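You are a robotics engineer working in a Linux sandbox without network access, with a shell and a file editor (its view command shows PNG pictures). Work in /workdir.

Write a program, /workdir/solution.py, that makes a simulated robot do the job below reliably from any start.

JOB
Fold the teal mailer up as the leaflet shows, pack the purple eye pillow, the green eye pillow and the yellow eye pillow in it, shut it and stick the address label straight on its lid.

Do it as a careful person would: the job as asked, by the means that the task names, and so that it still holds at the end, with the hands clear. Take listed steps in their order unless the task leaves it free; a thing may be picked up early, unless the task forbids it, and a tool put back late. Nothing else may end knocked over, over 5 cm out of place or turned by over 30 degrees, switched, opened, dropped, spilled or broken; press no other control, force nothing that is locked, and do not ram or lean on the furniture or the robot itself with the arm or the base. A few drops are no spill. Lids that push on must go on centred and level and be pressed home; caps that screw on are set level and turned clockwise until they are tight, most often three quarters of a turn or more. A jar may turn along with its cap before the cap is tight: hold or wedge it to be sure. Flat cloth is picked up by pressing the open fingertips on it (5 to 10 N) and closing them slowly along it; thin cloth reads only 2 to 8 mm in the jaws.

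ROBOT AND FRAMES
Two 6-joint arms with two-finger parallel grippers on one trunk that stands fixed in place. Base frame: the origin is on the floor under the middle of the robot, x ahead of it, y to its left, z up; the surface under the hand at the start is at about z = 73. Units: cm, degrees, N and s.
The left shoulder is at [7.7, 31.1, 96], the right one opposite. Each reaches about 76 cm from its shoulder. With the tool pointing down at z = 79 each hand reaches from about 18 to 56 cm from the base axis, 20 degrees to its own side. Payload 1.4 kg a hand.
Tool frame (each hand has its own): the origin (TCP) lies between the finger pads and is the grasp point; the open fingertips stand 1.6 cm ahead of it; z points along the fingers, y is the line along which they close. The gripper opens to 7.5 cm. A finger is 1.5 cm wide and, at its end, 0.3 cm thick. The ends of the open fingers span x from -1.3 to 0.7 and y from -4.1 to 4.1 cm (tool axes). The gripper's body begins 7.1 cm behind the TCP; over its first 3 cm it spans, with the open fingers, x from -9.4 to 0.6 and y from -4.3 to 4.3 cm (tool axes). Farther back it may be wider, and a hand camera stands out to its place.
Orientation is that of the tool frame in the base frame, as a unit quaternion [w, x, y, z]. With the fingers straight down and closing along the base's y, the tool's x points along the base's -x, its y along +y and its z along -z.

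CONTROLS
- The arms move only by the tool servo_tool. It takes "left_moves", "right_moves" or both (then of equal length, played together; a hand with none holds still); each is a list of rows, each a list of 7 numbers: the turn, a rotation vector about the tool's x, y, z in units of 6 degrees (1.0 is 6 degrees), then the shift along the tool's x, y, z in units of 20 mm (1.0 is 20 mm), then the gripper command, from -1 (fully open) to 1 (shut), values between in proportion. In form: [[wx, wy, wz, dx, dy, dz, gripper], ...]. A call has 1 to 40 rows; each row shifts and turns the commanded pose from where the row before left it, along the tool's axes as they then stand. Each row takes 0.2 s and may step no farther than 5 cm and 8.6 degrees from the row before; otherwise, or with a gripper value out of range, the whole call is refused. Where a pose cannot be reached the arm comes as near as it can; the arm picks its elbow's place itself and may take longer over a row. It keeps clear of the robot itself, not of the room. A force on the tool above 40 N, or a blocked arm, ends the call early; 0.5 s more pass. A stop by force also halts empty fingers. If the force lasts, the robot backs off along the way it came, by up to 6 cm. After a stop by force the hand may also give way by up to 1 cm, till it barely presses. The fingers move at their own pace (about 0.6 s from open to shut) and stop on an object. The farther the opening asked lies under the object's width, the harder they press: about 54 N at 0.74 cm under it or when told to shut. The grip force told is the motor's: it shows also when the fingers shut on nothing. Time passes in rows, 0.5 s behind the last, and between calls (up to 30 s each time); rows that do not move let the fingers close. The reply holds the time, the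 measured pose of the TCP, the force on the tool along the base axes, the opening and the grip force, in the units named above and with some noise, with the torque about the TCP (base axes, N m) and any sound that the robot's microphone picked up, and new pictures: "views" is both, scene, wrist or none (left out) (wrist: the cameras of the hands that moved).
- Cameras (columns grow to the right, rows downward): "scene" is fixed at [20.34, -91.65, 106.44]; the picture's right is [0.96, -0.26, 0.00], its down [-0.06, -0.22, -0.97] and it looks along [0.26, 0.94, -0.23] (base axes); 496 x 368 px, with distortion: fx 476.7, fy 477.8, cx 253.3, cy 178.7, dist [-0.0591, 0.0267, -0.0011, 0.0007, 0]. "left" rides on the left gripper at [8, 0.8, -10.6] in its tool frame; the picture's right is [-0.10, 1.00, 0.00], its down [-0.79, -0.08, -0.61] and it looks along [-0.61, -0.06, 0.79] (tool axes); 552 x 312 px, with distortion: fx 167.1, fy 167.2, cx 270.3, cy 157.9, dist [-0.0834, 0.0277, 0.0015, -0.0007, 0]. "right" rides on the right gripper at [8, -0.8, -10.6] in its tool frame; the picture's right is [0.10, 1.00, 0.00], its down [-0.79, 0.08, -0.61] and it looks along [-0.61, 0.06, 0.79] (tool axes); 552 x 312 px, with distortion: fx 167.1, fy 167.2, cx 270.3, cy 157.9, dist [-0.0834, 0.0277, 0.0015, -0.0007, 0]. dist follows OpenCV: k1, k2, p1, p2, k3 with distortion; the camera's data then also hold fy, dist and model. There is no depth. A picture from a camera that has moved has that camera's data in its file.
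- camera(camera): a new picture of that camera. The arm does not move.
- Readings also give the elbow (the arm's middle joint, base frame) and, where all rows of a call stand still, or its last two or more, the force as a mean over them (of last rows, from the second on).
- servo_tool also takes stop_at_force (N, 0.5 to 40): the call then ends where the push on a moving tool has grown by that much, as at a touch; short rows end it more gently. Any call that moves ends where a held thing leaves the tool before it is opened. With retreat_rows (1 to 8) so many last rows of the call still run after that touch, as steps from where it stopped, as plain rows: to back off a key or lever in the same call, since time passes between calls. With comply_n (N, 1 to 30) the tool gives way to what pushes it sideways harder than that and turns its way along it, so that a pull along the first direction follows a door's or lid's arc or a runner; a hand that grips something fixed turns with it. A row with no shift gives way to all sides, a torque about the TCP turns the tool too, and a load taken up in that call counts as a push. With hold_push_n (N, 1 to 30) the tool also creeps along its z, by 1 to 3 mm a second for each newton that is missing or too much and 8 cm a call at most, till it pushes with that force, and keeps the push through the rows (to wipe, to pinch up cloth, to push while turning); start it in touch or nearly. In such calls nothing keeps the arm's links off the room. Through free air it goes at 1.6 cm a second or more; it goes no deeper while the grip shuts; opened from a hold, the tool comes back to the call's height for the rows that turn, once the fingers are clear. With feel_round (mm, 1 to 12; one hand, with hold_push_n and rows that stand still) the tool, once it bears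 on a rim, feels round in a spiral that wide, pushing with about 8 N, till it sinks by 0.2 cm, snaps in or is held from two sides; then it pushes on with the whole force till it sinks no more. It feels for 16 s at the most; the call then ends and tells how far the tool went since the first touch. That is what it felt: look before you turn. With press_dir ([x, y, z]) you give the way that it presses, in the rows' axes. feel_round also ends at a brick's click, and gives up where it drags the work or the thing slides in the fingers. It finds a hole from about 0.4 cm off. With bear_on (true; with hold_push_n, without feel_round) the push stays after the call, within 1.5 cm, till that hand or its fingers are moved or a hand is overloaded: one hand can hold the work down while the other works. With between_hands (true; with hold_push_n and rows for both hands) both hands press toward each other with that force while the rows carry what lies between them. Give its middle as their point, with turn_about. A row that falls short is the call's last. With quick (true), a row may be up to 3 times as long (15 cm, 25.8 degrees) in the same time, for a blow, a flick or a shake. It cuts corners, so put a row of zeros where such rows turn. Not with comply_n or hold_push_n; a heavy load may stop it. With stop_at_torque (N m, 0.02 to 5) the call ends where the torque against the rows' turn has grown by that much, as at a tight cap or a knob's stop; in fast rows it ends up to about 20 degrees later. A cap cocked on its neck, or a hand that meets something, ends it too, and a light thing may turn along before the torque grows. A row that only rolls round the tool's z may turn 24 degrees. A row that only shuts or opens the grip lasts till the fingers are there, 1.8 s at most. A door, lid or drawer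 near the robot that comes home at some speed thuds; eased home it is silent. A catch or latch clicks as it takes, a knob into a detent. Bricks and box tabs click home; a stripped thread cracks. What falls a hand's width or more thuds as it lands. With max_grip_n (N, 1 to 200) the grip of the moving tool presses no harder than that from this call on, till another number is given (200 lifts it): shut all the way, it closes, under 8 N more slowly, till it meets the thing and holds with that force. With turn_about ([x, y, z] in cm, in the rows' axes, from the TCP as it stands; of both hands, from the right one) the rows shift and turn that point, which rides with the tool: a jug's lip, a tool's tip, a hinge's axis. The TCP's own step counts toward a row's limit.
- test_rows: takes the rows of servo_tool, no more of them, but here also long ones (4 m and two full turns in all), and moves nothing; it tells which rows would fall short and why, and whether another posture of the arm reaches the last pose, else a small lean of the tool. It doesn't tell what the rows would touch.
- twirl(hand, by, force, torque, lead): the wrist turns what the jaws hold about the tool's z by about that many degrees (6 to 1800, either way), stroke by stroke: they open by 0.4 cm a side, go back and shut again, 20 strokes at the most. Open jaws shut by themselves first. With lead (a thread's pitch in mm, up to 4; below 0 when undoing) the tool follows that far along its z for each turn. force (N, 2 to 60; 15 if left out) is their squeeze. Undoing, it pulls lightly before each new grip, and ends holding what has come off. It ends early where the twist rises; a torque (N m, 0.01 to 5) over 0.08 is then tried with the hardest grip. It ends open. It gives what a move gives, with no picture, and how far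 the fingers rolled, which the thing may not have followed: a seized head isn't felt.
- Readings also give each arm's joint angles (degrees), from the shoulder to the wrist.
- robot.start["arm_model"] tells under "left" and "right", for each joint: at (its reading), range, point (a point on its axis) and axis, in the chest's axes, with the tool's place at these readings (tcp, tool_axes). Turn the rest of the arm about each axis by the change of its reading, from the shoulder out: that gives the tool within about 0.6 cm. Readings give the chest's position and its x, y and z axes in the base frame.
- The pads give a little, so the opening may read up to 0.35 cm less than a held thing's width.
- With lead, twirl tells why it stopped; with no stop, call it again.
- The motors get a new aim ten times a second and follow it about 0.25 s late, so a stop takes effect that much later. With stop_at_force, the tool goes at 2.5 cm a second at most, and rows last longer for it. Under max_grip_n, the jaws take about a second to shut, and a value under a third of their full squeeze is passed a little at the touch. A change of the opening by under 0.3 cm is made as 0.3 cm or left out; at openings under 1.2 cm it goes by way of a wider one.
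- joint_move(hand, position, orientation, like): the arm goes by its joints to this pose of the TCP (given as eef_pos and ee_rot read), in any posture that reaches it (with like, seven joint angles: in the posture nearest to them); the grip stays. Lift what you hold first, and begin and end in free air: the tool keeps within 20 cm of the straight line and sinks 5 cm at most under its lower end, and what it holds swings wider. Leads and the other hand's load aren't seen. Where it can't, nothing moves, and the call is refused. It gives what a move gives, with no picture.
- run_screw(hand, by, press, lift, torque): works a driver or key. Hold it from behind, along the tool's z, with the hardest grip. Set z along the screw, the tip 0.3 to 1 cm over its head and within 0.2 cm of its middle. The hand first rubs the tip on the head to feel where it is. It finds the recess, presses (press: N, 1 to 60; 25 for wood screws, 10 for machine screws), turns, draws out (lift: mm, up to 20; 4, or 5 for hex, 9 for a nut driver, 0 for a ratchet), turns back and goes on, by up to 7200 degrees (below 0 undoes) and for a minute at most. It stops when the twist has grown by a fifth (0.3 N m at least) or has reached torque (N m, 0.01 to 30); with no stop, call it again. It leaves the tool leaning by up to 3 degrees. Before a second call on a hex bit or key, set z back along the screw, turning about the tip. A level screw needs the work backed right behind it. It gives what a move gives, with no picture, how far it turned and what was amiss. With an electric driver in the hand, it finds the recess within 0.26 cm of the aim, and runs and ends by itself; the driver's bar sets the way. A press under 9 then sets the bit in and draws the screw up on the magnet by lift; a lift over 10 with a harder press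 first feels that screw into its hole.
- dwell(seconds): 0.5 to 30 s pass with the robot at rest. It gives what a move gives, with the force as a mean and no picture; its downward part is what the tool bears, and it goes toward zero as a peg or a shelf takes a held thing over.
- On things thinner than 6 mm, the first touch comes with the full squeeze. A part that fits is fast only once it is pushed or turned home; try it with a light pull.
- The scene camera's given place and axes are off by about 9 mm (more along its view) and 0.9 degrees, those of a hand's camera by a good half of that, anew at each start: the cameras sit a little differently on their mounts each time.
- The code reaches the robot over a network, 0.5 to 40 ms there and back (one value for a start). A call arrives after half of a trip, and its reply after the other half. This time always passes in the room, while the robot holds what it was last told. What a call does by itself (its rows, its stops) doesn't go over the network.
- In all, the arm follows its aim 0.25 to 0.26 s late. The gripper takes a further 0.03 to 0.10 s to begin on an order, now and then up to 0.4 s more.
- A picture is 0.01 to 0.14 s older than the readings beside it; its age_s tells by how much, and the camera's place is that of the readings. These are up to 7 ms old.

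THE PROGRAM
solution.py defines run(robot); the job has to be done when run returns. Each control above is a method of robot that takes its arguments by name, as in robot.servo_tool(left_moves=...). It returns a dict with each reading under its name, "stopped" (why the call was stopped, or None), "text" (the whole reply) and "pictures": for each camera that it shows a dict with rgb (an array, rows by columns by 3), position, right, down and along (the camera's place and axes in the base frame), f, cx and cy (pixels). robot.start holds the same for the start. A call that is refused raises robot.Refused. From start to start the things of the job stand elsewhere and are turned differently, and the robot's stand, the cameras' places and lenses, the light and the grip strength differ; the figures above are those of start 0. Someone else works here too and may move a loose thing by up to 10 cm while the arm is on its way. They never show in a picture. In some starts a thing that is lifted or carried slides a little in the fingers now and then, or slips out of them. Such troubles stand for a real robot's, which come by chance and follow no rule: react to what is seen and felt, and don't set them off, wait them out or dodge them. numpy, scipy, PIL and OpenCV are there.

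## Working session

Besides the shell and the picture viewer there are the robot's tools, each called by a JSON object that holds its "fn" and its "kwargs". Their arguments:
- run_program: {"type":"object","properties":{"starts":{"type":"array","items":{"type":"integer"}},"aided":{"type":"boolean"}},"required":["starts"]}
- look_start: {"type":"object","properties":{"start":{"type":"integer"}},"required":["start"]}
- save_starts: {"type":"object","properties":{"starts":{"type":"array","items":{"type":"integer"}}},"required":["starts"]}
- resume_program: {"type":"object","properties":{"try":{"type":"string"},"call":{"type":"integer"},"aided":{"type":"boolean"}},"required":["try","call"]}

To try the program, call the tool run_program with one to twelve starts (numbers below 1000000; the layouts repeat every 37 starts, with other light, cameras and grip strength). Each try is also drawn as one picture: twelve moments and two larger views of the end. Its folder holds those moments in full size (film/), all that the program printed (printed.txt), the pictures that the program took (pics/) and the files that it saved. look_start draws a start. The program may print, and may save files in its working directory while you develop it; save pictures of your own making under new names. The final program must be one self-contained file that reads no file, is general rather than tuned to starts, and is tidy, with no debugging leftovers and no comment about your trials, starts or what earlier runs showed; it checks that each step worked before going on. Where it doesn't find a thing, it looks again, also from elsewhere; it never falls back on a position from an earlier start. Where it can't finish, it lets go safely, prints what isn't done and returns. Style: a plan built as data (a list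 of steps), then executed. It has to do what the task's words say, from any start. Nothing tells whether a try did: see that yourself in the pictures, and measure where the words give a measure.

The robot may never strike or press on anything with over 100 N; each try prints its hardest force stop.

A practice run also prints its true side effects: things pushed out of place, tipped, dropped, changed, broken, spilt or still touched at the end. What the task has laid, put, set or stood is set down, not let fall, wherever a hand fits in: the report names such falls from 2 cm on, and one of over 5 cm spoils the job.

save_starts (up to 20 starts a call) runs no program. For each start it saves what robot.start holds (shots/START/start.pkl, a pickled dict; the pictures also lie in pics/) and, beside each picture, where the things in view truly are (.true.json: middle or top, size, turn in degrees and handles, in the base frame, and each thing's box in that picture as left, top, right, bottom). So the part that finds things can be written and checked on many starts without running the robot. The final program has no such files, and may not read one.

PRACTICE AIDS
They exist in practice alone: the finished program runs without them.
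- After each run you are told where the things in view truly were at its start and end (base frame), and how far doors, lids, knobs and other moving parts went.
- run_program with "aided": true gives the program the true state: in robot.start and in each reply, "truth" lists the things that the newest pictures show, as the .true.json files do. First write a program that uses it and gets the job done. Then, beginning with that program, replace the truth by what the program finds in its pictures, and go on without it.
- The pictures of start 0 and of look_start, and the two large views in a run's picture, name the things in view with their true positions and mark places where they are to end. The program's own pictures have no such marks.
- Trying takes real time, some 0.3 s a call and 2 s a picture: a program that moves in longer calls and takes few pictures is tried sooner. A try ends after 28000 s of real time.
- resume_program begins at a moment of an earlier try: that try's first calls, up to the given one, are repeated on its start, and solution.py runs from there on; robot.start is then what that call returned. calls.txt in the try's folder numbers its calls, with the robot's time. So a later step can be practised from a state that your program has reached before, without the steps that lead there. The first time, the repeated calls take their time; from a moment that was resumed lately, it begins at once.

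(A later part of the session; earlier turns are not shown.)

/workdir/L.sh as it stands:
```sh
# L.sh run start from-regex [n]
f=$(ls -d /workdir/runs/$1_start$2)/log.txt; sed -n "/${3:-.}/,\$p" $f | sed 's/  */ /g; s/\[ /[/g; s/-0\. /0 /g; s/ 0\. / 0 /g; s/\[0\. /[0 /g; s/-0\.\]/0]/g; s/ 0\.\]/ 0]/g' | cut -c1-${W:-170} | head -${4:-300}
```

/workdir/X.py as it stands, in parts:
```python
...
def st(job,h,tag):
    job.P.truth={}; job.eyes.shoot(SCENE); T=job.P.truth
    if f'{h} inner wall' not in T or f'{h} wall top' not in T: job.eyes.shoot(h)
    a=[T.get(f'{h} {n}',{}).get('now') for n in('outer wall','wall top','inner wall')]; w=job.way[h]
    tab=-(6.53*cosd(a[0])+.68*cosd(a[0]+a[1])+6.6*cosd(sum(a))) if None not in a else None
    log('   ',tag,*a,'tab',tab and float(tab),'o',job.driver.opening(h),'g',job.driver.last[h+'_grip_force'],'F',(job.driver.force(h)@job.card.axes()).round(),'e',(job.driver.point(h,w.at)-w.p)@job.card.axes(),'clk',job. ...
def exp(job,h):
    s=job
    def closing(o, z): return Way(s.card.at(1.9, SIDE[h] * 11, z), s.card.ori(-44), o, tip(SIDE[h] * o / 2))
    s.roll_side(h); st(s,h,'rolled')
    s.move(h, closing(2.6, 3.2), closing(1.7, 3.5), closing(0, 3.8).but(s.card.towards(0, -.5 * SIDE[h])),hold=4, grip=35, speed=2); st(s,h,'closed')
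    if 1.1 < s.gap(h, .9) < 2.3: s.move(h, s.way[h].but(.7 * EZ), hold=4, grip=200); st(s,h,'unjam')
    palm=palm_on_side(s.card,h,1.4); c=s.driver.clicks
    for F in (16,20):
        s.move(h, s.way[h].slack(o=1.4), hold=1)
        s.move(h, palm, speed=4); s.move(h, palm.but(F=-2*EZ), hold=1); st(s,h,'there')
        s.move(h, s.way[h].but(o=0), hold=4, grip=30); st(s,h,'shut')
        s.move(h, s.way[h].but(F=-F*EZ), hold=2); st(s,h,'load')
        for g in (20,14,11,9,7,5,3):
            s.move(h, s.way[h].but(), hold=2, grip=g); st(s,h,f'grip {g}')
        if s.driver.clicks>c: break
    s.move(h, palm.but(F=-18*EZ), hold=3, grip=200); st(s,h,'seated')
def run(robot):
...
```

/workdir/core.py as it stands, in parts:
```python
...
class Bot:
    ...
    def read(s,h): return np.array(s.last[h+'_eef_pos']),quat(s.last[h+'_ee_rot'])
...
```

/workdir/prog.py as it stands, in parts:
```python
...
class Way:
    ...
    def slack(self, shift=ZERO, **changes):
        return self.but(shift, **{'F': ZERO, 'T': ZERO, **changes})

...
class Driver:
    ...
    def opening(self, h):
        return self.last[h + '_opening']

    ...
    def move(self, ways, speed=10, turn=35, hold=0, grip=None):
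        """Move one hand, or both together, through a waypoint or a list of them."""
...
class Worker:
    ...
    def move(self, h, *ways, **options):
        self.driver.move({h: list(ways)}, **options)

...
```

{"fn": "resume_program", "kwargs": {"try": "106_start54", "call": 262, "aided": true}}

```text
start 54: the program ran to its end; ended at 462 s after 59 calls; force stops 0; side effects: order box is still touched; order box left front ear is still touched; order box left back ear is still touched; order box right side is still touched; order box left side is still touched; order box right roll is still touched; picture: runs/108_start54/film.png
truly, at the start (base frame, cm): teal mailer middle [29.9, -15.7, 73.1], turned -89.0 degrees; eye pillow middle [23.2, 19.6, 73.9], turned 179.0 degrees; teal mailer inside top [30.3, -15.7, 73.3], turned -89.0 degrees; eye pillow middle [34.4, 22.9, 73.9], turned -10.0 degrees; eye pillow middle [46.2, 10.9, 73.9], turned -34.0 degrees; address label middle [42.8, -38.1, 80.5], turned -121.0 degrees; teal mailer left inner wall middle [29.7, 5.5, 73.1], turned to 0.0 degrees (shut 90.0, open 0.0); teal mailer left wall top middle [29.7, 2.0, 73.1], turned to 0.0 degrees (shut 90.0, open 0.0); teal mailer left outer wall middle [29.8, -1.6, 73.1], turned to 0.0 degrees (shut 90.0, open 0.0); teal mailer left back ear middle [39.5, -2.1, 73.1], turned to 0.0 degrees (shut 90.0, open 0.0); teal mailer left front ear middle [20.0, -2.3, 73.1], turned to -0.0 degrees (shut 90.0, open 0.0); teal mailer front wall middle [20.0, -15.8, 73.1], turned to 0.0 degrees (shut 90.0, open 0.0); teal mailer back wall middle [39.8, -15.6, 73.1], turned to -0.0 degrees (shut 90.0, open 0.0); teal mailer left lid wing middle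 [49.6, -3.3, 73.1], turned to 0.0 degrees (shut 90.0, open 0.0); teal mailer right outer wall middle [30.1, -29.8, 73.1], turned to 0.0 degrees (shut 90.0, open 0.0); teal mailer right front ear middle [20.3, -29.3, 73.1], turned to -0.0 degrees (shut 90.0, open 0.0)
truly, at the end (base frame, cm): teal mailer middle [42.8, 0.9, 73.1], turned -104.0 degrees; eye pillow middle [52.0, 30.9, 73.9], turned 178.0 degrees; eye pillow middle [43.4, 31.9, 73.9], turned -179.0 degrees; address label middle [42.8, -38.1, 80.5], turned -121.0 degrees; teal mailer right outer wall middle [40.2, -9.6, 76.4], turned to 89.9 degrees (shut 90.0, open 0.0); teal mailer right wall top middle [40.3, -9.3, 79.8], turned to 69.5 degrees (shut 90.0, open 0.0); teal mailer left outer wall middle [46.2, 14.6, 73.2], turned to 0.3 degrees (shut 90.0, open 0.0); teal mailer left front ear middle [41.6, 12.1, 76.4], turned to 88.1 degrees (shut 90.0, open 0.0); teal mailer left back ear middle [48.8, 10.4, 76.2], turned to 88.4 degrees (shut 90.0, open 0.0); teal mailer right front ear middle [36.6, -8.3, 76.4], turned to 89.6 degrees (shut 90.0, open 0.0); teal mailer left wall top middle [47.0, 18.1, 73.2], turned to -0.1 degrees (shut 90.0, open 0.0); teal mailer left inner wall middle [47.9, 21.5, 73.2], turned to -0.1 degrees (shut 90.0, open 0.0); teal mailer right lid wing middle [46.0, -12.3, 86.3], turned to -1.2 degrees (shut 90.0, open 0.0); teal mailer back wall middle [49.2, -0.6, 76.4], turned to 91.1 degrees (shut 90.0, open 0.0); teal mailer front wall middle [36.2, 2.6, 76.4], turned to 87.1 degrees (shut 90.0, open 0.0); teal mailer left lid wing middle [51.3, 11.3, 86.3], turned to 11.3 degrees (shut 90.0, open 0.0)
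truly, parts that move: teal mailer left inner wall turns from 90 (shut) to 0 (open) degrees: 0 at the start, -0.2 to 0 on the way, -0.1 at the end; teal mailer left wall top turns from 90 (shut) to 0 (open) degrees: 0 at the start, -0.1 to 0.1 on the way, -0.1 at the end; teal mailer left outer wall turns from 90 (shut) to 0 (open) degrees: 0 at the start, 0 to 6.4 on the way, 0.3 at the end; teal mailer left back ear turns from 90 (shut) to 0 (open) degrees: 0 at the start, 0 to 88.5 on the way, 88.4 at the end; teal mailer left front ear turns from 90 (shut) to 0 (open) degrees: -0 at the start, -0 to 88.1 on the way, 88.1 at the end; teal mailer front wall turns from 90 (shut) to 0 (open) degrees: 0 at the start, 0 to 87.2 on the way, 87.1 at the end; teal mailer back wall turns from 90 (shut) to 0 (open) degrees: -0 at the start, -0 to 91.1 on the way, 91.1 at the end; teal mailer left lid wing turns from 90 (shut) to 0 (open) degrees: 0 at the start, 0 to 11.3 on the way, 11.3 at the end
```

```bash
cd /workdir; cat runs/108*/log.txt | cut -c1-170
```

```text
   look#0 r  194/28 [ 42.2   0.5 -14.8] err [-0.2  0.3  0.7]  front=87 back=91 Lfe=88 Lbe=88(92) Lw=11(17) 
    rolled 90.4 99.1 41.5 tab 4.87 o 3.28 g 2.3 F [-1. -4.  6.] e [ 0.3 -0.   0.4] clk 0
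    closed 90.2 79.5 88.0 tab 2.1 o 1.58 g 31.4 F [-0. -2.  1.] e [0.1 0.2 0.1] clk 0
    unjam 90.0 69.8 110.3 tab 0.63 o 0.85 g 55.6 F [ 1.  1. -2.] e [-0.  -0.2 -0.5] clk 0
    there 89.9 69.4 109.2 tab 0.8 o 1.46 g 0.2 F [-1. -1.  5.] e [-0.1 -0.   0.2] clk 0
    shut 90.2 69.9 110.2 tab 0.63 o 0.85 g 36.3 F [-1. -2.  7.] e [-0.1 -0.1  0.1] clk 0
    load 90.1 70.0 110.1 tab 0.63 o 0.85 g 36.7 F [-0. -1. 17.] e [-0.2 -0.2 -0. ] clk 0
    grip 20 90.1 70.0 110.0 tab 0.64 o 0.85 g 35.5 F [ 1. -1. 16.] e [-0.2 -0.2 -0. ] clk 0
    grip 14 90.1 70.1 110.0 tab 0.63 o 0.85 g 35.8 F [ 1. -1. 17.] e [-0.2 -0.2 -0. ] clk 0
    grip 11 90.1 70.1 109.9 tab 0.64 o 0.85 g 35.7 F [ 0. -1. 16.] e [-0.2 -0.2 -0. ] clk 0
    grip 9 90.1 70.2 109.9 tab 0.63 o 0.85 g 36.1 F [-0. -1. 16.] e [-0.2 -0.2 -0. ] clk 0
    grip 7 90.1 70.2 109.8 tab 0.64 o 0.85 g 35.8 F [ 0. -0. 17.] e [-0.2 -0.2 -0. ] clk 0
    grip 5 90.1 70.3 109.8 tab 0.63 o 0.85 g 35.9 F [ 0. -1. 17.] e [-0.2 -0.2 -0. ] clk 0
    grip 3 90.1 70.3 109.8 tab 0.63 o 0.85 g 35.7 F [-0. -1. 18.] e [-0.2 -0.2 -0. ] clk 0
    there 89.9 69.4 109.2 tab 0.8 o 1.37 g 0.7 F [-1. -1.  6.] e [-0.1  0.   0.2] clk 0
    shut 90.3 69.9 110.1 tab 0.64 o 0.85 g 37.2 F [-1. -2.  6.] e [-0.1 -0.1  0.1] clk 0
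    load 90.3 70.1 109.9 tab 0.64 o 0.85 g 37.8 F [-1. -2. 22.] e [-0.2 -0.3 -0.1] clk 0
    grip 20 90.3 70.2 109.9 tab 0.63 o 0.85 g 37.8 F [-2. -3. 21.] e [-0.2 -0.3 -0.1] clk 0
    grip 14 90.3 70.3 109.8 tab 0.63 o 0.85 g 37.7 F [-1. -2. 21.] e [-0.2 -0.3 -0.1] clk 0
    grip 11 90.3 70.3 109.8 tab 0.63 o 0.85 g 38.0 F [-1. -2. 22.] e [-0.2 -0.2 -0.1] clk 0
    grip 9 90.3 70.4 109.7 tab 0.63 o 0.85 g 38.4 F [-1. -2. 22.] e [-0.2 -0.2 -0.1] clk 0
    grip 7 90.3 70.4 109.7 tab 0.63 o 0.85 g 37.6 F [-1. -1. 20.] e [-0.2 -0.3 -0.1] clk 0
    grip 5 90.3 70.4 109.6 tab 0.64 o 0.85 g 37.7 F [-1. -2. 21.] e [-0.2 -0.3 -0.1] clk 0
    grip 3 90.3 70.5 109.6 tab 0.63 o 0.85 g 37.5 F [-2. -2. 22.] e [-0.2 -0.3 -0.1] clk 0
    seated 89.9 69.5 109.0 tab 0.81 o 1.37 g 0.4 F [-2. -1. 21.] e [-0.2 -0.1 -0.1] clk 0
```

```bash
cd /workdir; python3 - <<'E'
s=open('X.py').read()
i=s.index("    for F in (16,20)"); j=s.index("    s.move(h, palm.but(F=-18*EZ), hold=3")
s=s[:i]+'''    for F in (17,20,14):
        s.move(h, s.way[h].slack(o=1.4), hold=1)
        s.move(h, palm, speed=4); s.move(h, palm.but(F=-F*EZ), hold=1); st(s,h,'load')
        for g in (5,7,8,9,10,12,14):
            s.move(h, s.way[h].but(o=0), hold=3, grip=g); st(s,h,f'grip {g}')
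            if s.driver.clicks>c: break
        if s.driver.clicks>c: break
'''+s[j:]
open('X.py','w').write(s)
E
(cat X.py; echo "RES,HAND=('106_start54',262),RIGHT") > solution.py
```

```text
(no output)
```

{"fn": "resume_program", "kwargs": {"try": "106_start54", "call": 262, "aided": true}}

```text
start 54: the program ran to its end; ended at 456 s after 39 calls; force stops 0; side effects: order box is still touched; order box left front ear is still touched; order box left back ear is still touched; order box right side is still touched; order box left side is still touched; order box right roll is still touched; picture: runs/109_start54/film.png
truly, at the start (base frame, cm): teal mailer middle [29.9, -15.7, 73.1], turned -89.0 degrees; eye pillow middle [23.2, 19.6, 73.9], turned 179.0 degrees; teal mailer inside top [30.3, -15.7, 73.3], turned -89.0 degrees; eye pillow middle [34.4, 22.9, 73.9], turned -10.0 degrees; eye pillow middle [46.2, 10.9, 73.9], turned -34.0 degrees; address label middle [42.8, -38.1, 80.5], turned -121.0 degrees; teal mailer left inner wall middle [29.7, 5.5, 73.1], turned to 0.0 degrees (shut 90.0, open 0.0); teal mailer left wall top middle [29.7, 2.0, 73.1], turned to 0.0 degrees (shut 90.0, open 0.0); teal mailer left outer wall middle [29.8, -1.6, 73.1], turned to 0.0 degrees (shut 90.0, open 0.0); teal mailer left back ear middle [39.5, -2.1, 73.1], turned to 0.0 degrees (shut 90.0, open 0.0); teal mailer left front ear middle [20.0, -2.3, 73.1], turned to -0.0 degrees (shut 90.0, open 0.0); teal mailer front wall middle [20.0, -15.8, 73.1], turned to 0.0 degrees (shut 90.0, open 0.0); teal mailer back wall middle [39.8, -15.6, 73.1], turned to -0.0 degrees (shut 90.0, open 0.0); teal mailer left lid wing middle [49.6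, -3.3, 73.1], turned to 0.0 degrees (shut 90.0, open 0.0); teal mailer right outer wall middle [30.1, -29.8, 73.1], turned to 0.0 degrees (shut 90.0, open 0.0); teal mailer right front ear middle [20.3, -29.3, 73.1], turned to -0.0 degrees (shut 90.0, open 0.0)
truly, at the end (base frame, cm): teal mailer middle [42.8, 1.0, 73.1], turned -104.0 degrees; eye pillow middle [52.0, 30.9, 73.9], turned 178.0 degrees; eye pillow middle [43.4, 31.9, 73.9], turned -180.0 degrees; address label middle [42.8, -38.1, 80.5], turned -121.0 degrees; teal mailer right outer wall middle [40.3, -9.5, 76.4], turned to 89.6 degrees (shut 90.0, open 0.0); teal mailer right wall top middle [40.3, -9.2, 79.6], turned to 90.6 degrees (shut 90.0, open 0.0); teal mailer left outer wall middle [46.2, 14.7, 73.2], turned to 0.3 degrees (shut 90.0, open 0.0); teal mailer left front ear middle [41.6, 12.2, 76.4], turned to 88.2 degrees (shut 90.0, open 0.0); teal mailer left back ear middle [48.8, 10.4, 76.2], turned to 88.4 degrees (shut 90.0, open 0.0); teal mailer right front ear middle [36.6, -8.3, 76.4], turned to 89.6 degrees (shut 90.0, open 0.0); teal mailer left wall top middle [47.0, 18.2, 73.2], turned to -0.1 degrees (shut 90.0, open 0.0); teal mailer left inner wall middle [47.8, 21.6, 73.2], turned to -0.1 degrees (shut 90.0, open 0.0); teal mailer right lid wing middle [46.0, -12.3, 86.3], turned to -1.2 degrees (shut 90.0, open 0.0); teal mailer back wall middle [49.2, -0.5, 76.4], turned to 91.1 degrees (shut 90.0, open 0.0); teal mailer front wall middle [36.2, 2.6, 76.4], turned to 87.1 degrees (shut 90.0, open 0.0); teal mailer left lid wing middle [51.3, 11.4, 86.3], turned to 11.3 degrees (shut 90.0, open 0.0)
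truly, parts that move: teal mailer left inner wall turns from 90 (shut) to 0 (open) degrees: 0 at the start, -0.2 to 0 on the way, -0.1 at the end; teal mailer left wall top turns from 90 (shut) to 0 (open) degrees: 0 at the start, -0.1 to 0.1 on the way, -0.1 at the end; teal mailer left outer wall turns from 90 (shut) to 0 (open) degrees: 0 at the start, 0 to 6.4 on the way, 0.3 at the end; teal mailer left back ear turns from 90 (shut) to 0 (open) degrees: 0 at the start, 0 to 88.5 on the way, 88.4 at the end; teal mailer left front ear turns from 90 (shut) to 0 (open) degrees: -0 at the start, -0 to 88.2 on the way, 88.2 at the end; teal mailer front wall turns from 90 (shut) to 0 (open) degrees: 0 at the start, 0 to 87.2 on the way, 87.1 at the end; teal mailer back wall turns from 90 (shut) to 0 (open) degrees: -0 at the start, -0 to 91.1 on the way, 91.1 at the end; teal mailer left lid wing turns from 90 (shut) to 0 (open) degrees: 0 at the start, 0 to 11.3 on the way, 11.3 at the end
```

```bash
cd /workdir; cat runs/109*/log.txt | cut -c1-170
```

```text
   look#0 r  194/28 [ 42.2   0.5 -14.8] err [-0.2  0.3  0.7]  front=87 back=91 Lfe=88 Lbe=88(92) Lw=11(17) 
    rolled 90.4 99.0 44.9 tab 4.57 o 3.04 g 1.9 F [-1. -2.  5.] e [ 0.3 -0.1  0.4] clk 0
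    closed 90.3 74.8 95.2 tab 1.8 o 1.44 g 31.5 F [-0. -3.  1.] e [ 0.1  0.3 -0.1] clk 0
    unjam 90.0 70.2 109.9 tab 0.63 o 0.87 g 36.2 F [ 1.  2. -2.] e [-0.1 -0.  -0.6] clk 0
    load 89.9 69.4 109.3 tab 0.79 o 1.39 g 0.4 F [-1. -1. 21.] e [-0.2 -0.1 -0.1] clk 0
    grip 5 90.4 68.7 110.0 tab 0.78 o 1.09 g 8.1 F [-1. -2. 19.] e [-0.2 -0.2 -0. ] clk 0
    grip 7 90.4 68.7 110.1 tab 0.77 o 1.08 g 7.4 F [-1. -3. 20.] e [-0.2 -0.2 -0. ] clk 0
    grip 8 90.4 68.7 110.1 tab 0.77 o 1.06 g 6.7 F [-1. -3. 20.] e [-0.2 -0.2 -0. ] clk 0
    grip 9 90.4 68.7 110.1 tab 0.77 o 1.06 g 6.3 F [ 0. -2. 20.] e [-0.2 -0.2 -0. ] clk 0
    grip 10 90.4 68.7 110.1 tab 0.77 o 1.06 g 6.0 F [-0. -3. 19.] e [-0.2 -0.2 -0. ] clk 0
    grip 12 90.4 68.7 110.2 tab 0.76 o 0.95 g 23.3 F [-1. -2. 20.] e [-0.2 -0.2 -0. ] clk 0
    grip 14 90.1 72.4 107.7 tab 0.64 o 0.9 g 20.4 F [ 0. -2. 17.] e [-0.2 -0.2 -0.1] clk 0
    !! heard: click, click
    load 89.6 90.0 90.4 tab 0.63 o 1.39 g 0.1 F [ 1.  0. 20.] e [-0.3 -0.2 -0.3] clk 2
    grip 5 90.4 90.1 90.3 tab 0.63 o 0.92 g 18.3 F [ 1. -1. 21.] e [-0.3 -0.2 -0.3] clk 2
    seated 89.6 90.6 88.8 tab 0.75 o 1.41 g 0.0 F [ 0. -1. 18.] e [-0.3 -0.  -0.3] clk 2
```

```bash
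cd /workdir; python3 - <<'E'
s=open('X.py').read()
i=s.index("    for F in (17,20,14)"); j=s.index("    s.move(h, palm.but(F=-18*EZ), hold=3")
s=s[:i]+'''    for F,d in ((18,-.1),(18,-.03),(20,.03),(20,-.2)):
        s.move(h, s.way[h].slack(o=1.4), hold=1)
        s.move(h, palm, speed=4); s.move(h, palm.but(F=-2*EZ), hold=1)
        s.move(h, s.way[h].but(o=0), hold=4, grip=200); o=s.driver.opening(h)
        s.move(h, s.way[h].but(F=-F*EZ), hold=1); st(s,h,'load')
        s.move(h, s.way[h].but(o=o+d), hold=4); st(s,h,f'ease {d}')
        s.move(h, s.way[h].but(o=1.4), hold=3); st(s,h,f'open')
        if s.driver.clicks>c: break
'''+s[j:]
open('X.py','w').write(s)
E
(cat X.py; echo "RES,HAND=('106_start54',262),RIGHT") > solution.py
```

```text
(no output)
```

{"fn": "resume_program", "kwargs": {"try": "106_start54", "call": 262, "aided": true}}

```text
start 54: the program ran to its end; ended at 441 s after 25 calls; force stops 0; side effects: order box is still touched; order box left front ear is still touched; order box left back ear is still touched; order box left side is still touched; order box right roll is still touched; picture: runs/110_start54/film.png
truly, at the start (base frame, cm): teal mailer middle [29.9, -15.7, 73.1], turned -89.0 degrees; eye pillow middle [23.2, 19.6, 73.9], turned 179.0 degrees; teal mailer inside top [30.3, -15.7, 73.3], turned -89.0 degrees; eye pillow middle [34.4, 22.9, 73.9], turned -10.0 degrees; eye pillow middle [46.2, 10.9, 73.9], turned -34.0 degrees; address label middle [42.8, -38.1, 80.5], turned -121.0 degrees; teal mailer left inner wall middle [29.7, 5.5, 73.1], turned to 0.0 degrees (shut 90.0, open 0.0); teal mailer left wall top middle [29.7, 2.0, 73.1], turned to 0.0 degrees (shut 90.0, open 0.0);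 teal mailer left outer wall middle [29.8, -1.6, 73.1], turned to 0.0 degrees (shut 90.0, open 0.0); teal mailer left back ear middle [39.5, -2.1, 73.1], turned to 0.0 degrees (shut 90.0, open 0.0); teal mailer left front ear middle [20.0, -2.3, 73.1], turned to -0.0 degrees (shut 90.0, open 0.0); teal mailer front wall middle [20.0, -15.8, 73.1], turned to 0.0 degrees (shut 90.0, open 0.0); teal mailer back wall middle [39.8, -15.6, 73.1], turned to -0.0 degrees (shut 90.0, open 0.0); teal mailer left lid wing middle [49.6, -3.3, 73.1], turned to 0.0 degrees (shut 90.0, open 0.0); teal mailer right outer wall middle [30.1, -29.8, 73.1], turned to 0.0 degrees (shut 90.0, open 0.0); teal mailer right front ear middle [20.3, -29.3, 73.1], turned to -0.0 degrees (shut 90.0, open 0.0)
truly, at the end (base frame, cm): teal mailer middle [42.9, 1.0, 73.1], turned -103.0 degrees; eye pillow middle [52.0, 30.9, 73.9], turned 178.0 degrees; eye pillow middle [43.4, 32.0, 73.9], turned -180.0 degrees; address label middle [42.8, -38.1, 80.5], turned -121.0 degrees; teal mailer right outer wall middle [40.4, -9.6, 76.4], turned to 89.6 degrees (shut 90.0, open 0.0); teal mailer right wall top middle [40.5, -9.2, 79.7], turned to 89.9 degrees (shut 90.0, open 0.0); teal mailer left outer wall middle [46.1, 14.7, 73.2], turned to 0.4 degrees (shut 90.0, open 0.0); teal mailer left front ear middle [41.6, 12.2, 76.4], turned to 88.2 degrees (shut 90.0, open 0.0); teal mailer left back ear middle [48.8, 10.5, 76.2], turned to 88.5 degrees (shut 90.0, open 0.0); teal mailer right front ear middle [36.8, -8.3, 76.4], turned to 89.6 degrees (shut 90.0, open 0.0); teal mailer left wall top middle [47.0, 18.2, 73.2], turned to -0.1 degrees (shut 90.0, open 0.0); teal mailer left inner wall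 middle [47.8, 21.7, 73.2], turned to -0.1 degrees (shut 90.0, open 0.0); teal mailer right lid wing middle [46.2, -12.2, 86.3], turned to -1.3 degrees (shut 90.0, open 0.0); teal mailer back wall middle [49.3, -0.5, 76.4], turned to 91.1 degrees (shut 90.0, open 0.0); teal mailer front wall middle [36.3, 2.6, 76.4], turned to 87.1 degrees (shut 90.0, open 0.0); teal mailer left lid wing middle [51.2, 11.5, 86.3], turned to 11.3 degrees (shut 90.0, open 0.0)
truly, parts that move: teal mailer left inner wall turns from 90 (shut) to 0 (open) degrees: 0 at the start, -0.2 to 0 on the way, -0.1 at the end; teal mailer left wall top turns from 90 (shut) to 0 (open) degrees: 0 at the start, -0.1 to 0.1 on the way, -0.1 at the end; teal mailer left outer wall turns from 90 (shut) to 0 (open) degrees: 0 at the start, 0 to 6.4 on the way, 0.4 at the end; teal mailer left back ear turns from 90 (shut) to 0 (open) degrees: 0 at the start, 0 to 88.6 on the way, 88.5 at the end; teal mailer left front ear turns from 90 (shut) to 0 (open) degrees: -0 at the start, -0 to 88.2 on the way, 88.2 at the end; teal mailer front wall turns from 90 (shut) to 0 (open) degrees: 0 at the start, 0 to 87.2 on the way, 87.1 at the end; teal mailer back wall turns from 90 (shut) to 0 (open) degrees: -0 at the start, -0 to 91.1 on the way, 91.1 at the end; teal mailer left lid wing turns from 90 (shut) to 0 (open) degrees: 0 at the start, 0 to 11.3 on the way, 11.3 at the end
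```

```bash
cd /workdir; cat runs/110*/log.txt | cut -c1-170
```

```text
   look#0 r  189/34 [ 42.2   0.4 -14.9] err [-0.2  0.2  0.6]  front=87 back=91 Lfe=88 Lbe=88(92) Lw=11(17) 
    rolled 90.4 99.0 44.5 tab 4.61 o 3.04 g 1.6 F [ 0. -1.  3.] e [0.3 0.1 0.5] clk 0
    closed 90.3 76.1 93.0 tab 1.91 o 1.5 g 29.1 F [-1. -1. -0.] e [ 0.2  0.4 -0. ] clk 0
    unjam 89.9 70.8 109.3 tab 0.63 o 0.87 g 36.7 F [ 0.  1. -3.] e [-0.2  0.1 -0.6] clk 0
    load 90.0 70.7 109.4 tab 0.63 o 0.85 g 55.4 F [ 2. -0. 18.] e [-0.2 -0.1 -0. ] clk 0
    !! heard: click, click
    ease -0.1 89.9 80.3 100.0 tab 0.64 o 0.92 g 14.5 F [ 0. -0. 18.] e [-0.2 -0.1 -0.1] clk 2
    open 89.6 89.9 90.1 tab 0.68 o 1.41 g 0.1 F [-1. -0. 18.] e [-0.2 -0.  -0.3] clk 2
    seated 89.6 89.9 89.9 tab 0.7 o 1.41 g 0.1 F [ 0. -0. 17.] e [-0.2 -0.  -0.3] clk 2
```

```bash
cd /workdir; grep -h "heard" runs/*/log.txt | sed 's/ *!! //' | sort | uniq -c | sort -rn | head; sh L.sh 106 50 '6\.0 ' 34; sh L.sh 106 60 '7\.0 ' 24
```

```text
     24 heard: click, click
      2 ['heard: click, click']
[155] t=247 6.0 clamp_front
 look#54 l 355/17 [40.5 -7.8 -1.5] err [0 0.1 0.1] back=80 lid=5 Lbe=-11 Lw=11(15) 
 pinch False [6.28, 6.28, 6.25, 3.38]
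 look#56 l 327/15 [40.4 -7.5 -2.7] err [0 0.1 -0.2] back=79 Lbe=-11 Lw=11(15) 
 look#58 l 362/13 [40.4 -7.4 -2.7] err [0 0.1 -0.1] back=79 lid=5 Lbe=-11 Lw=11(15) 
 pinch True [6.01, 6.01, 5.74, 5.74]
 look#60 l 334/20 [40.3 -7.3 -3.2] err [0 0.1 -0.7] Lfe=14 Lbe=-11 Lw=11 
 look#62 r 312/8 [40.3 -7.3 -3.2] err [0 0.1 -0.7] back=79 lid=5 Lfe=14 Rbe=-11 
 pin err [-0.7 -0.4 -0.2]
 look#64 l 292/21 [40.3 -7.3 -3.2] err [0 0.1 -0.7] back=79 Lfe=14 Rbe=-11 
 look#66 r 264/15 [40.1 -7.3 -4.4] err [0 0.3 0.2] front=35 Lfe=29 Lbe=-11 
 gaps [0.22, 0.25, 0.22]
[205] t=321 6.1 fold_ear left back
 look#68 l 243/27 [40. -7.8 -5.6] err [-0.1 0.1 -0.1] front=87 back=77 Lbe=-11 Lw=11 Rbe=-11 off [0.2 0.1 0.2]
 look#70 l 235/9 [40.1 -7.7 -5.3] err [0.1 0.1 -0.8] front=87 back=69 lid=5 Lfe=14 Lbe=83 Lw=11 
[212] t=331 6.2 fold_ear left front
 look#72 l 286/8 [40. -7.7 -5.1] err [0 0.1 -0.6] front=87 back=69 Lfe=14 Rbe=-11 
 look#74 l 304/6 [40. -7.6 -5. ] err [0.1 0.1 -0.4] front=87 Lfe=86 Lbe=83 Lw=11 
[219] t=341 6.3 tap_back
 look#76 l 213/28 [39.9 -7.5 -4.9] err [0.1 0.2 -0.3] front=87 Lbe=83 Lw=11 Rbe=-11 
 look#78 l 216/14 [39.9 -7.4 -4.3] err [0.1 0.3 -0.7] front=87 Lbe=83 Lw=12 Rbe=-11 
[228] t=352 6.4 hold_ears
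 look#80 l 238/12 [39.9 -7.7 -4.4] err [0 0 -0.9] front=87 lid=6 Lfe=85(89) Lbe=83 Lw=12 
 gaps [0.22]
[243] t=375 6.5 fold_ear right back
 look#82 r 207/68 [39.3 0.6 0.2] err [0.3 0.2 -1.2] front=87 back=92 Lfe=88 Lbe=88(92) Lw=12 Rbe=-11 
 look#84 r 192/50 [39.8 0.7 -0.6] err [0.7 0.3 -2.1] back=92 lid=3 Lfe=88 Lbe=88 Lw=12 Rbe=92 
[250] t=387 6.6 fold_ear right front
 look#86 r 257/54 [39.4 0.5 0.7] err [0.3 0.1 -0.8] front=87 back=92 Lfe=88 Lbe=88 Lw=12 
 look#88 r 250/42 [39.2 0.5 1.1] err [0.1 0 -0.4] front=87 lid=3 Lfe=88 Lbe=88 Rfe=87 Rbe=92 
[257] t=396 6.7 lock_side right
 look#90 r 195/23 [39.3 0.5 1.1] err [0.1 0 -0.4] front=87(83) back=92 Lfe=88 Lbe=88 Lw=12 
 note#92 rolled [40.8 4.2 7.5] 0 Ro=26 Rt=114 Ri=10
 right err [2.3 -2.8 1.1] rot [-5.1 -5.4 -4.8] o 3.2 F [-1. -6. 6.]
[343] t=502 7.0 take_tray left
 look#121 r 184/60 [39.5 -9.3 -1.2] err [-0.1 0 -0.8] front=88 back=91 lid=3 Ro=90(110) 
 gaps [0.85, 0.85]
[350] t=509 7.1 fold_ear left back
[350] t=509 7.2 fold_ear left front
[350] t=509 7.3 flatten_wing
[353] t=516 7.4 lock_side left
 look#123 l 218/25 [39.5 -9.4 -1.3] err [-0.1 -0.2 -0.9] front=88(92) back=89 Ro=90(110) 
 note#125 rolled [40.9 -11.6 -7.4] 0 Lfe=94 Lbe=93 Lt=15 Li=8 Ro=90 Rt=92 Ri=89
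 left err [2.4 0.5 3.7] rot [-0.5 -5.5 3. ] o 3.13 F [-4. 11. 16.]
 latch [0.0, 0.0] [0 0 0]
 note#127 latched [40.9 -11.6 -7.4] 0 Lt=17 Li=8 Lw=142 Ro=90 Rt=92 Ri=89
 left err [1.4 0.5 1.3] rot [-0.7 -2.9 2.2] o 0.0 F [1. 2. 4.]
 look#129 l 208/46 [40.3 -11.2 -5.7] err [-0.2 -0.2 -0.3] front=88 back=88 Li=1(43) Ro=90(110) 
 look#131 l 216/14 [40.3 -11.1 -5.8] err [-0.2 -0.2 -0.3] front=88 back=88 Li=1(44) 
 note#133 rolled [41.4 -12.1 -10.4] 0 Lfe=99 Lbe=98 Lt=21 Li=4 Ro=90 Rt=92 Ri=88
 left err [3.1 1.3 3.9] rot [1.1 -6.3 3.9] o 3.15 F [-4. 12. 17.]
 latch [0.0, 0.0] [0 0 0]
 note#135 latched [41.3 -12.1 -10.4] 0 Lt=22 Li=11 Lw=153 Ro=90 Rt=92 Ri=88
 left err [2.1 -0.5 3. ] rot [-3. -4.8 1.6] o 0.0 F [0 3. 5.]
 look#137 l 234/15 [40.5 -11.4 -6.3] err [-0.1 -0.1 0.1] front=88 back=88 Li=1(46) 
 note#139 rolled [41.3 -12.1 -10.4] 0 Lfe=102 Lbe=102 Lt=24 Ro=90 Rt=93 Ri=88
 left err [2.9 1.5 3.9] rot [1.5 -6.4 4.3] o 3.15 F [-5. 12. 16.]
 latch [0.0, 0.0] [0 0 0]
```

```bash
cd /workdir; cat crop.py; python3 crop.py 106_50 2 3 88 89 90 91 92 93
```

```text
"""crop.py RUN_startS scale cols idx... (idx as in log.txt: look#/note#)"""
import cv2,numpy as np,sys,glob
d='/workdir/runs/'+sys.argv[1].replace('_','_start') if 'start' not in sys.argv[1] else '/workdir/runs/'+sys.argv[1]
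fs=sorted(glob.glob(d+'/pics/*.png'),key=lambda f:int(f.split('/')[-1].split('_')[0])); fs=[f for f in fs if not f.split('/')[-1].startswith('000')]; fs=fs[1:] if 'scene' in fs[0] and 'scene' in fs[1] else fs; k=float(sys.argv[2]); cols=int(sys.argv[3]); T=[]
for n in sys.argv[4:]:
    f=fs[int(n)]; im=cv2.imread(f)
    if 'scene' in f: im=im[70:330,80:410]
    else: im=cv2.resize(im[:,78:474],(330,260),interpolation=cv2.INTER_AREA)
    im=cv2.resize(im,None,fx=k,fy=k,interpolation=cv2.INTER_CUBIC); cv2.putText(im,n+f.split('_')[-1][0],(5,18),0,.6,(0,255,255),2); T.append(im)
T+=[T[0]*0]*(-len(T)%cols); cv2.imwrite('/workdir/v/a.png',np.vstack([np.hstack(T[i:i+cols]) for i in range(0,len(T),cols)]))
```

View /workdir/v/a.png

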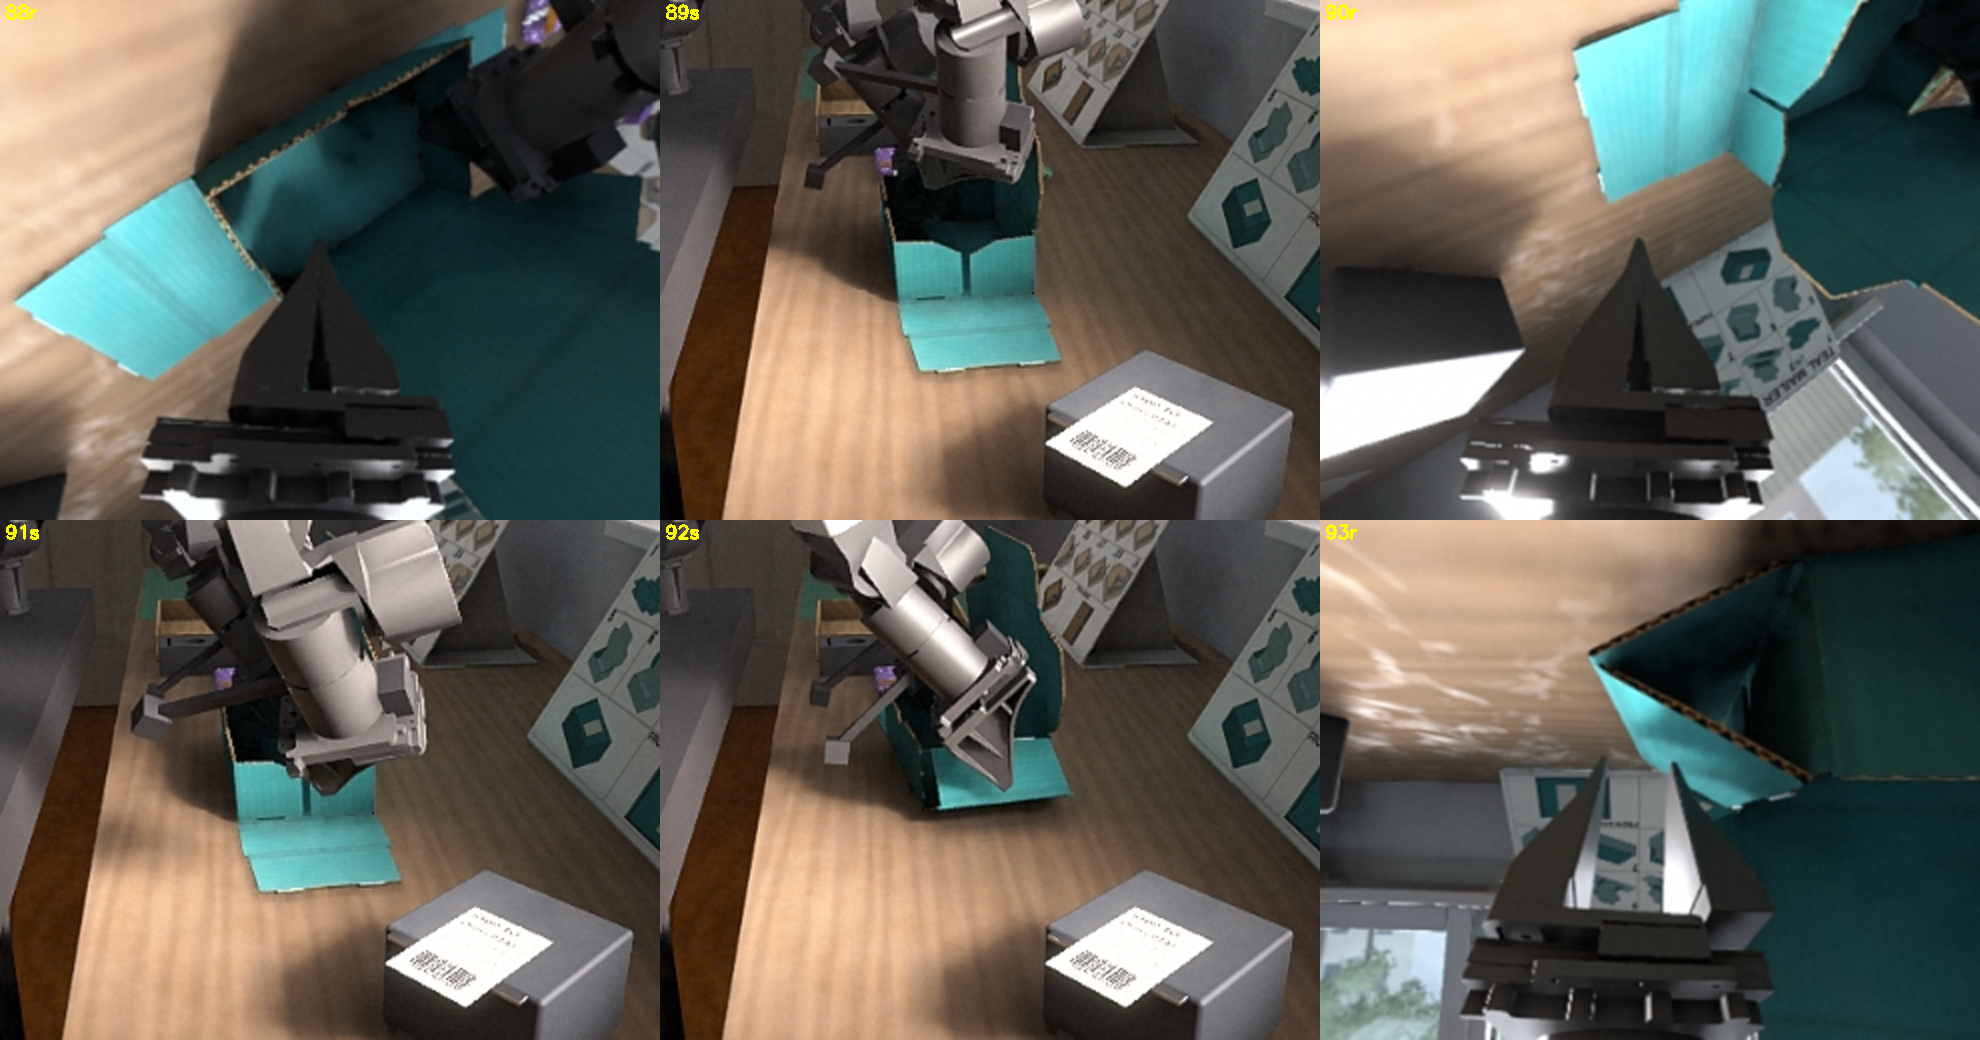

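```bash
cd /workdir; python3 crop.py 106_60 2 3 123 124 125 126 127 128; sh L.sh 106 60 '6\.4 ' 16; sh L.sh 106 63 '7\.0 ' 22
```

```text
 pillow#26 purple True [38.1 26.4 73.9] 2 err [0 -0.5 0 ] 1 tilt 0
 carried purple [38.1 26.4 73.4] -> [35. 27.4 73.4] True [5.09, 5.09, 5.09]
 pillow#27 yellow False [67.1 12.5 73.9] 42 err [1.6 0.7 0 ] -2 tilt 0
 pillow#28 yellow False [76.4 16.9 73.9] 32 err [10.9 5. 0 ] -12 tilt 0
 drag yellow
 pillow#29 yellow False [67.7 11.4 73.9] 57 err [2.2 -0.4 0 ] 13 tilt 0
 pillow#30 yellow False [64.9 12.4 73.9] 36 err [-0.7 0.6 0 ] -8 tilt 0
 pillow#31 yellow False [67. 12.7 73.9] 40 err [1.4 0.9 0 ] -4 tilt 0
 pillow#32 yellow True [66.1 12.1 73.9] 42 err [0.5 0.4 0 ] -2 tilt 0
 carried yellow [66.1 12.1 73.7] -> [43.5 27.4 73.7] True [5.38, 5.38, 5.38]
[84] t=143 1.1 home left
[85] t=146 2.0 lay_straight
 look#33 r 291/4 [44.3 -7.2 -26.4] err [0 0 0] 
 STOP stopped in row 22 (left hand): the arm was blocked (hand on something of 28
 !! left hand out of reach, approached as far as the arm can: row 21 (row 21: the arm would meet the robot's body; short by 0.9 cm and
 TROUBLE stopped in row 22 (left hand): the arm was blocked (hand on something outside); the commanded pose is now the measured one []
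[394] t=585 7.0 take_tray left
 look#131 r 289/21 [41.2 -7.2 -0.3] err [0.1 -0.2 -0.1] front=88 back=91 Rw=-6 
 gaps [0.84, 0.84]
[402] t=593 7.1 fold_ear left back
[402] t=593 7.2 fold_ear left front
[402] t=593 7.3 flatten_wing
[405] t=600 7.4 lock_side left
 look#133 l 264/34 [41.3 -11.7 0 ] err [0.1 -0.6 -0.8] front=88 back=89 Rw=-6 
 note#135 rolled [42.5 -14. -5.2] 0 Lfe=98 Lbe=98 Lt=47 Lw=9 Ro=90 Rt=92 Ri=89
 left err [1.6 -0.1 3.7] rot [-0.6 -4.3 1. ] o 3.22 F [-7. 9. 16.]
 latch [0.09, 0.09] [0 0 0]
 note#137 latched [42.5 -14. -5.2] 0 Lt=31 Lw=9 Ro=90 Rt=92 Ri=89
 left err [1.6 -2. 3.7] rot [-3.7 -5.5 0 ] o 0.09 F [-5. 1. 10.]
 look#139 l 250/24 [42.3 -14.2 -5.1] err [-0.1 -0.3 0.1] front=88 back=89 lid=-4 Li=1(7) Rw=-5 
 look#141 l 264/41 [42.3 -14.1 -5. ] err [-0.1 -0.3 0.2] front=88(91) back=89 Lo=49 Li=1(6) Rw=-5 
 note#143 rolled [42.4 -13.7 -5.2] 0 Lt=99 Li=42 Lw=9 Ro=90 Rt=92 Ri=89
 left err [-0.2 -0.1 0.5] rot [0.4 -0.1 -0.5] o 3.25 F [-2. 2. 4.]
 latch [1.68, 1.57] [0 0 0]
 note#145 latched [42.4 -13.7 -5.2] 0 Lt=79 Lw=9 Ro=90 Rt=92 Ri=89
 left err [-0.3 -0.3 -0.6] rot [-1.6 1. 0.1] o 1.57 F [-1. 2. -1.]
 look#147 l 288/16 [42.1 -13.6 -3.9] err [-0.1 -0.2 -0.6] Lw=9 Rw=-5 
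 note#149 rolled [42.1 -13.4 -3.2] 0 front=87 Lt=70 Li=84 Ro=90 Rt=92 Ri=89
```

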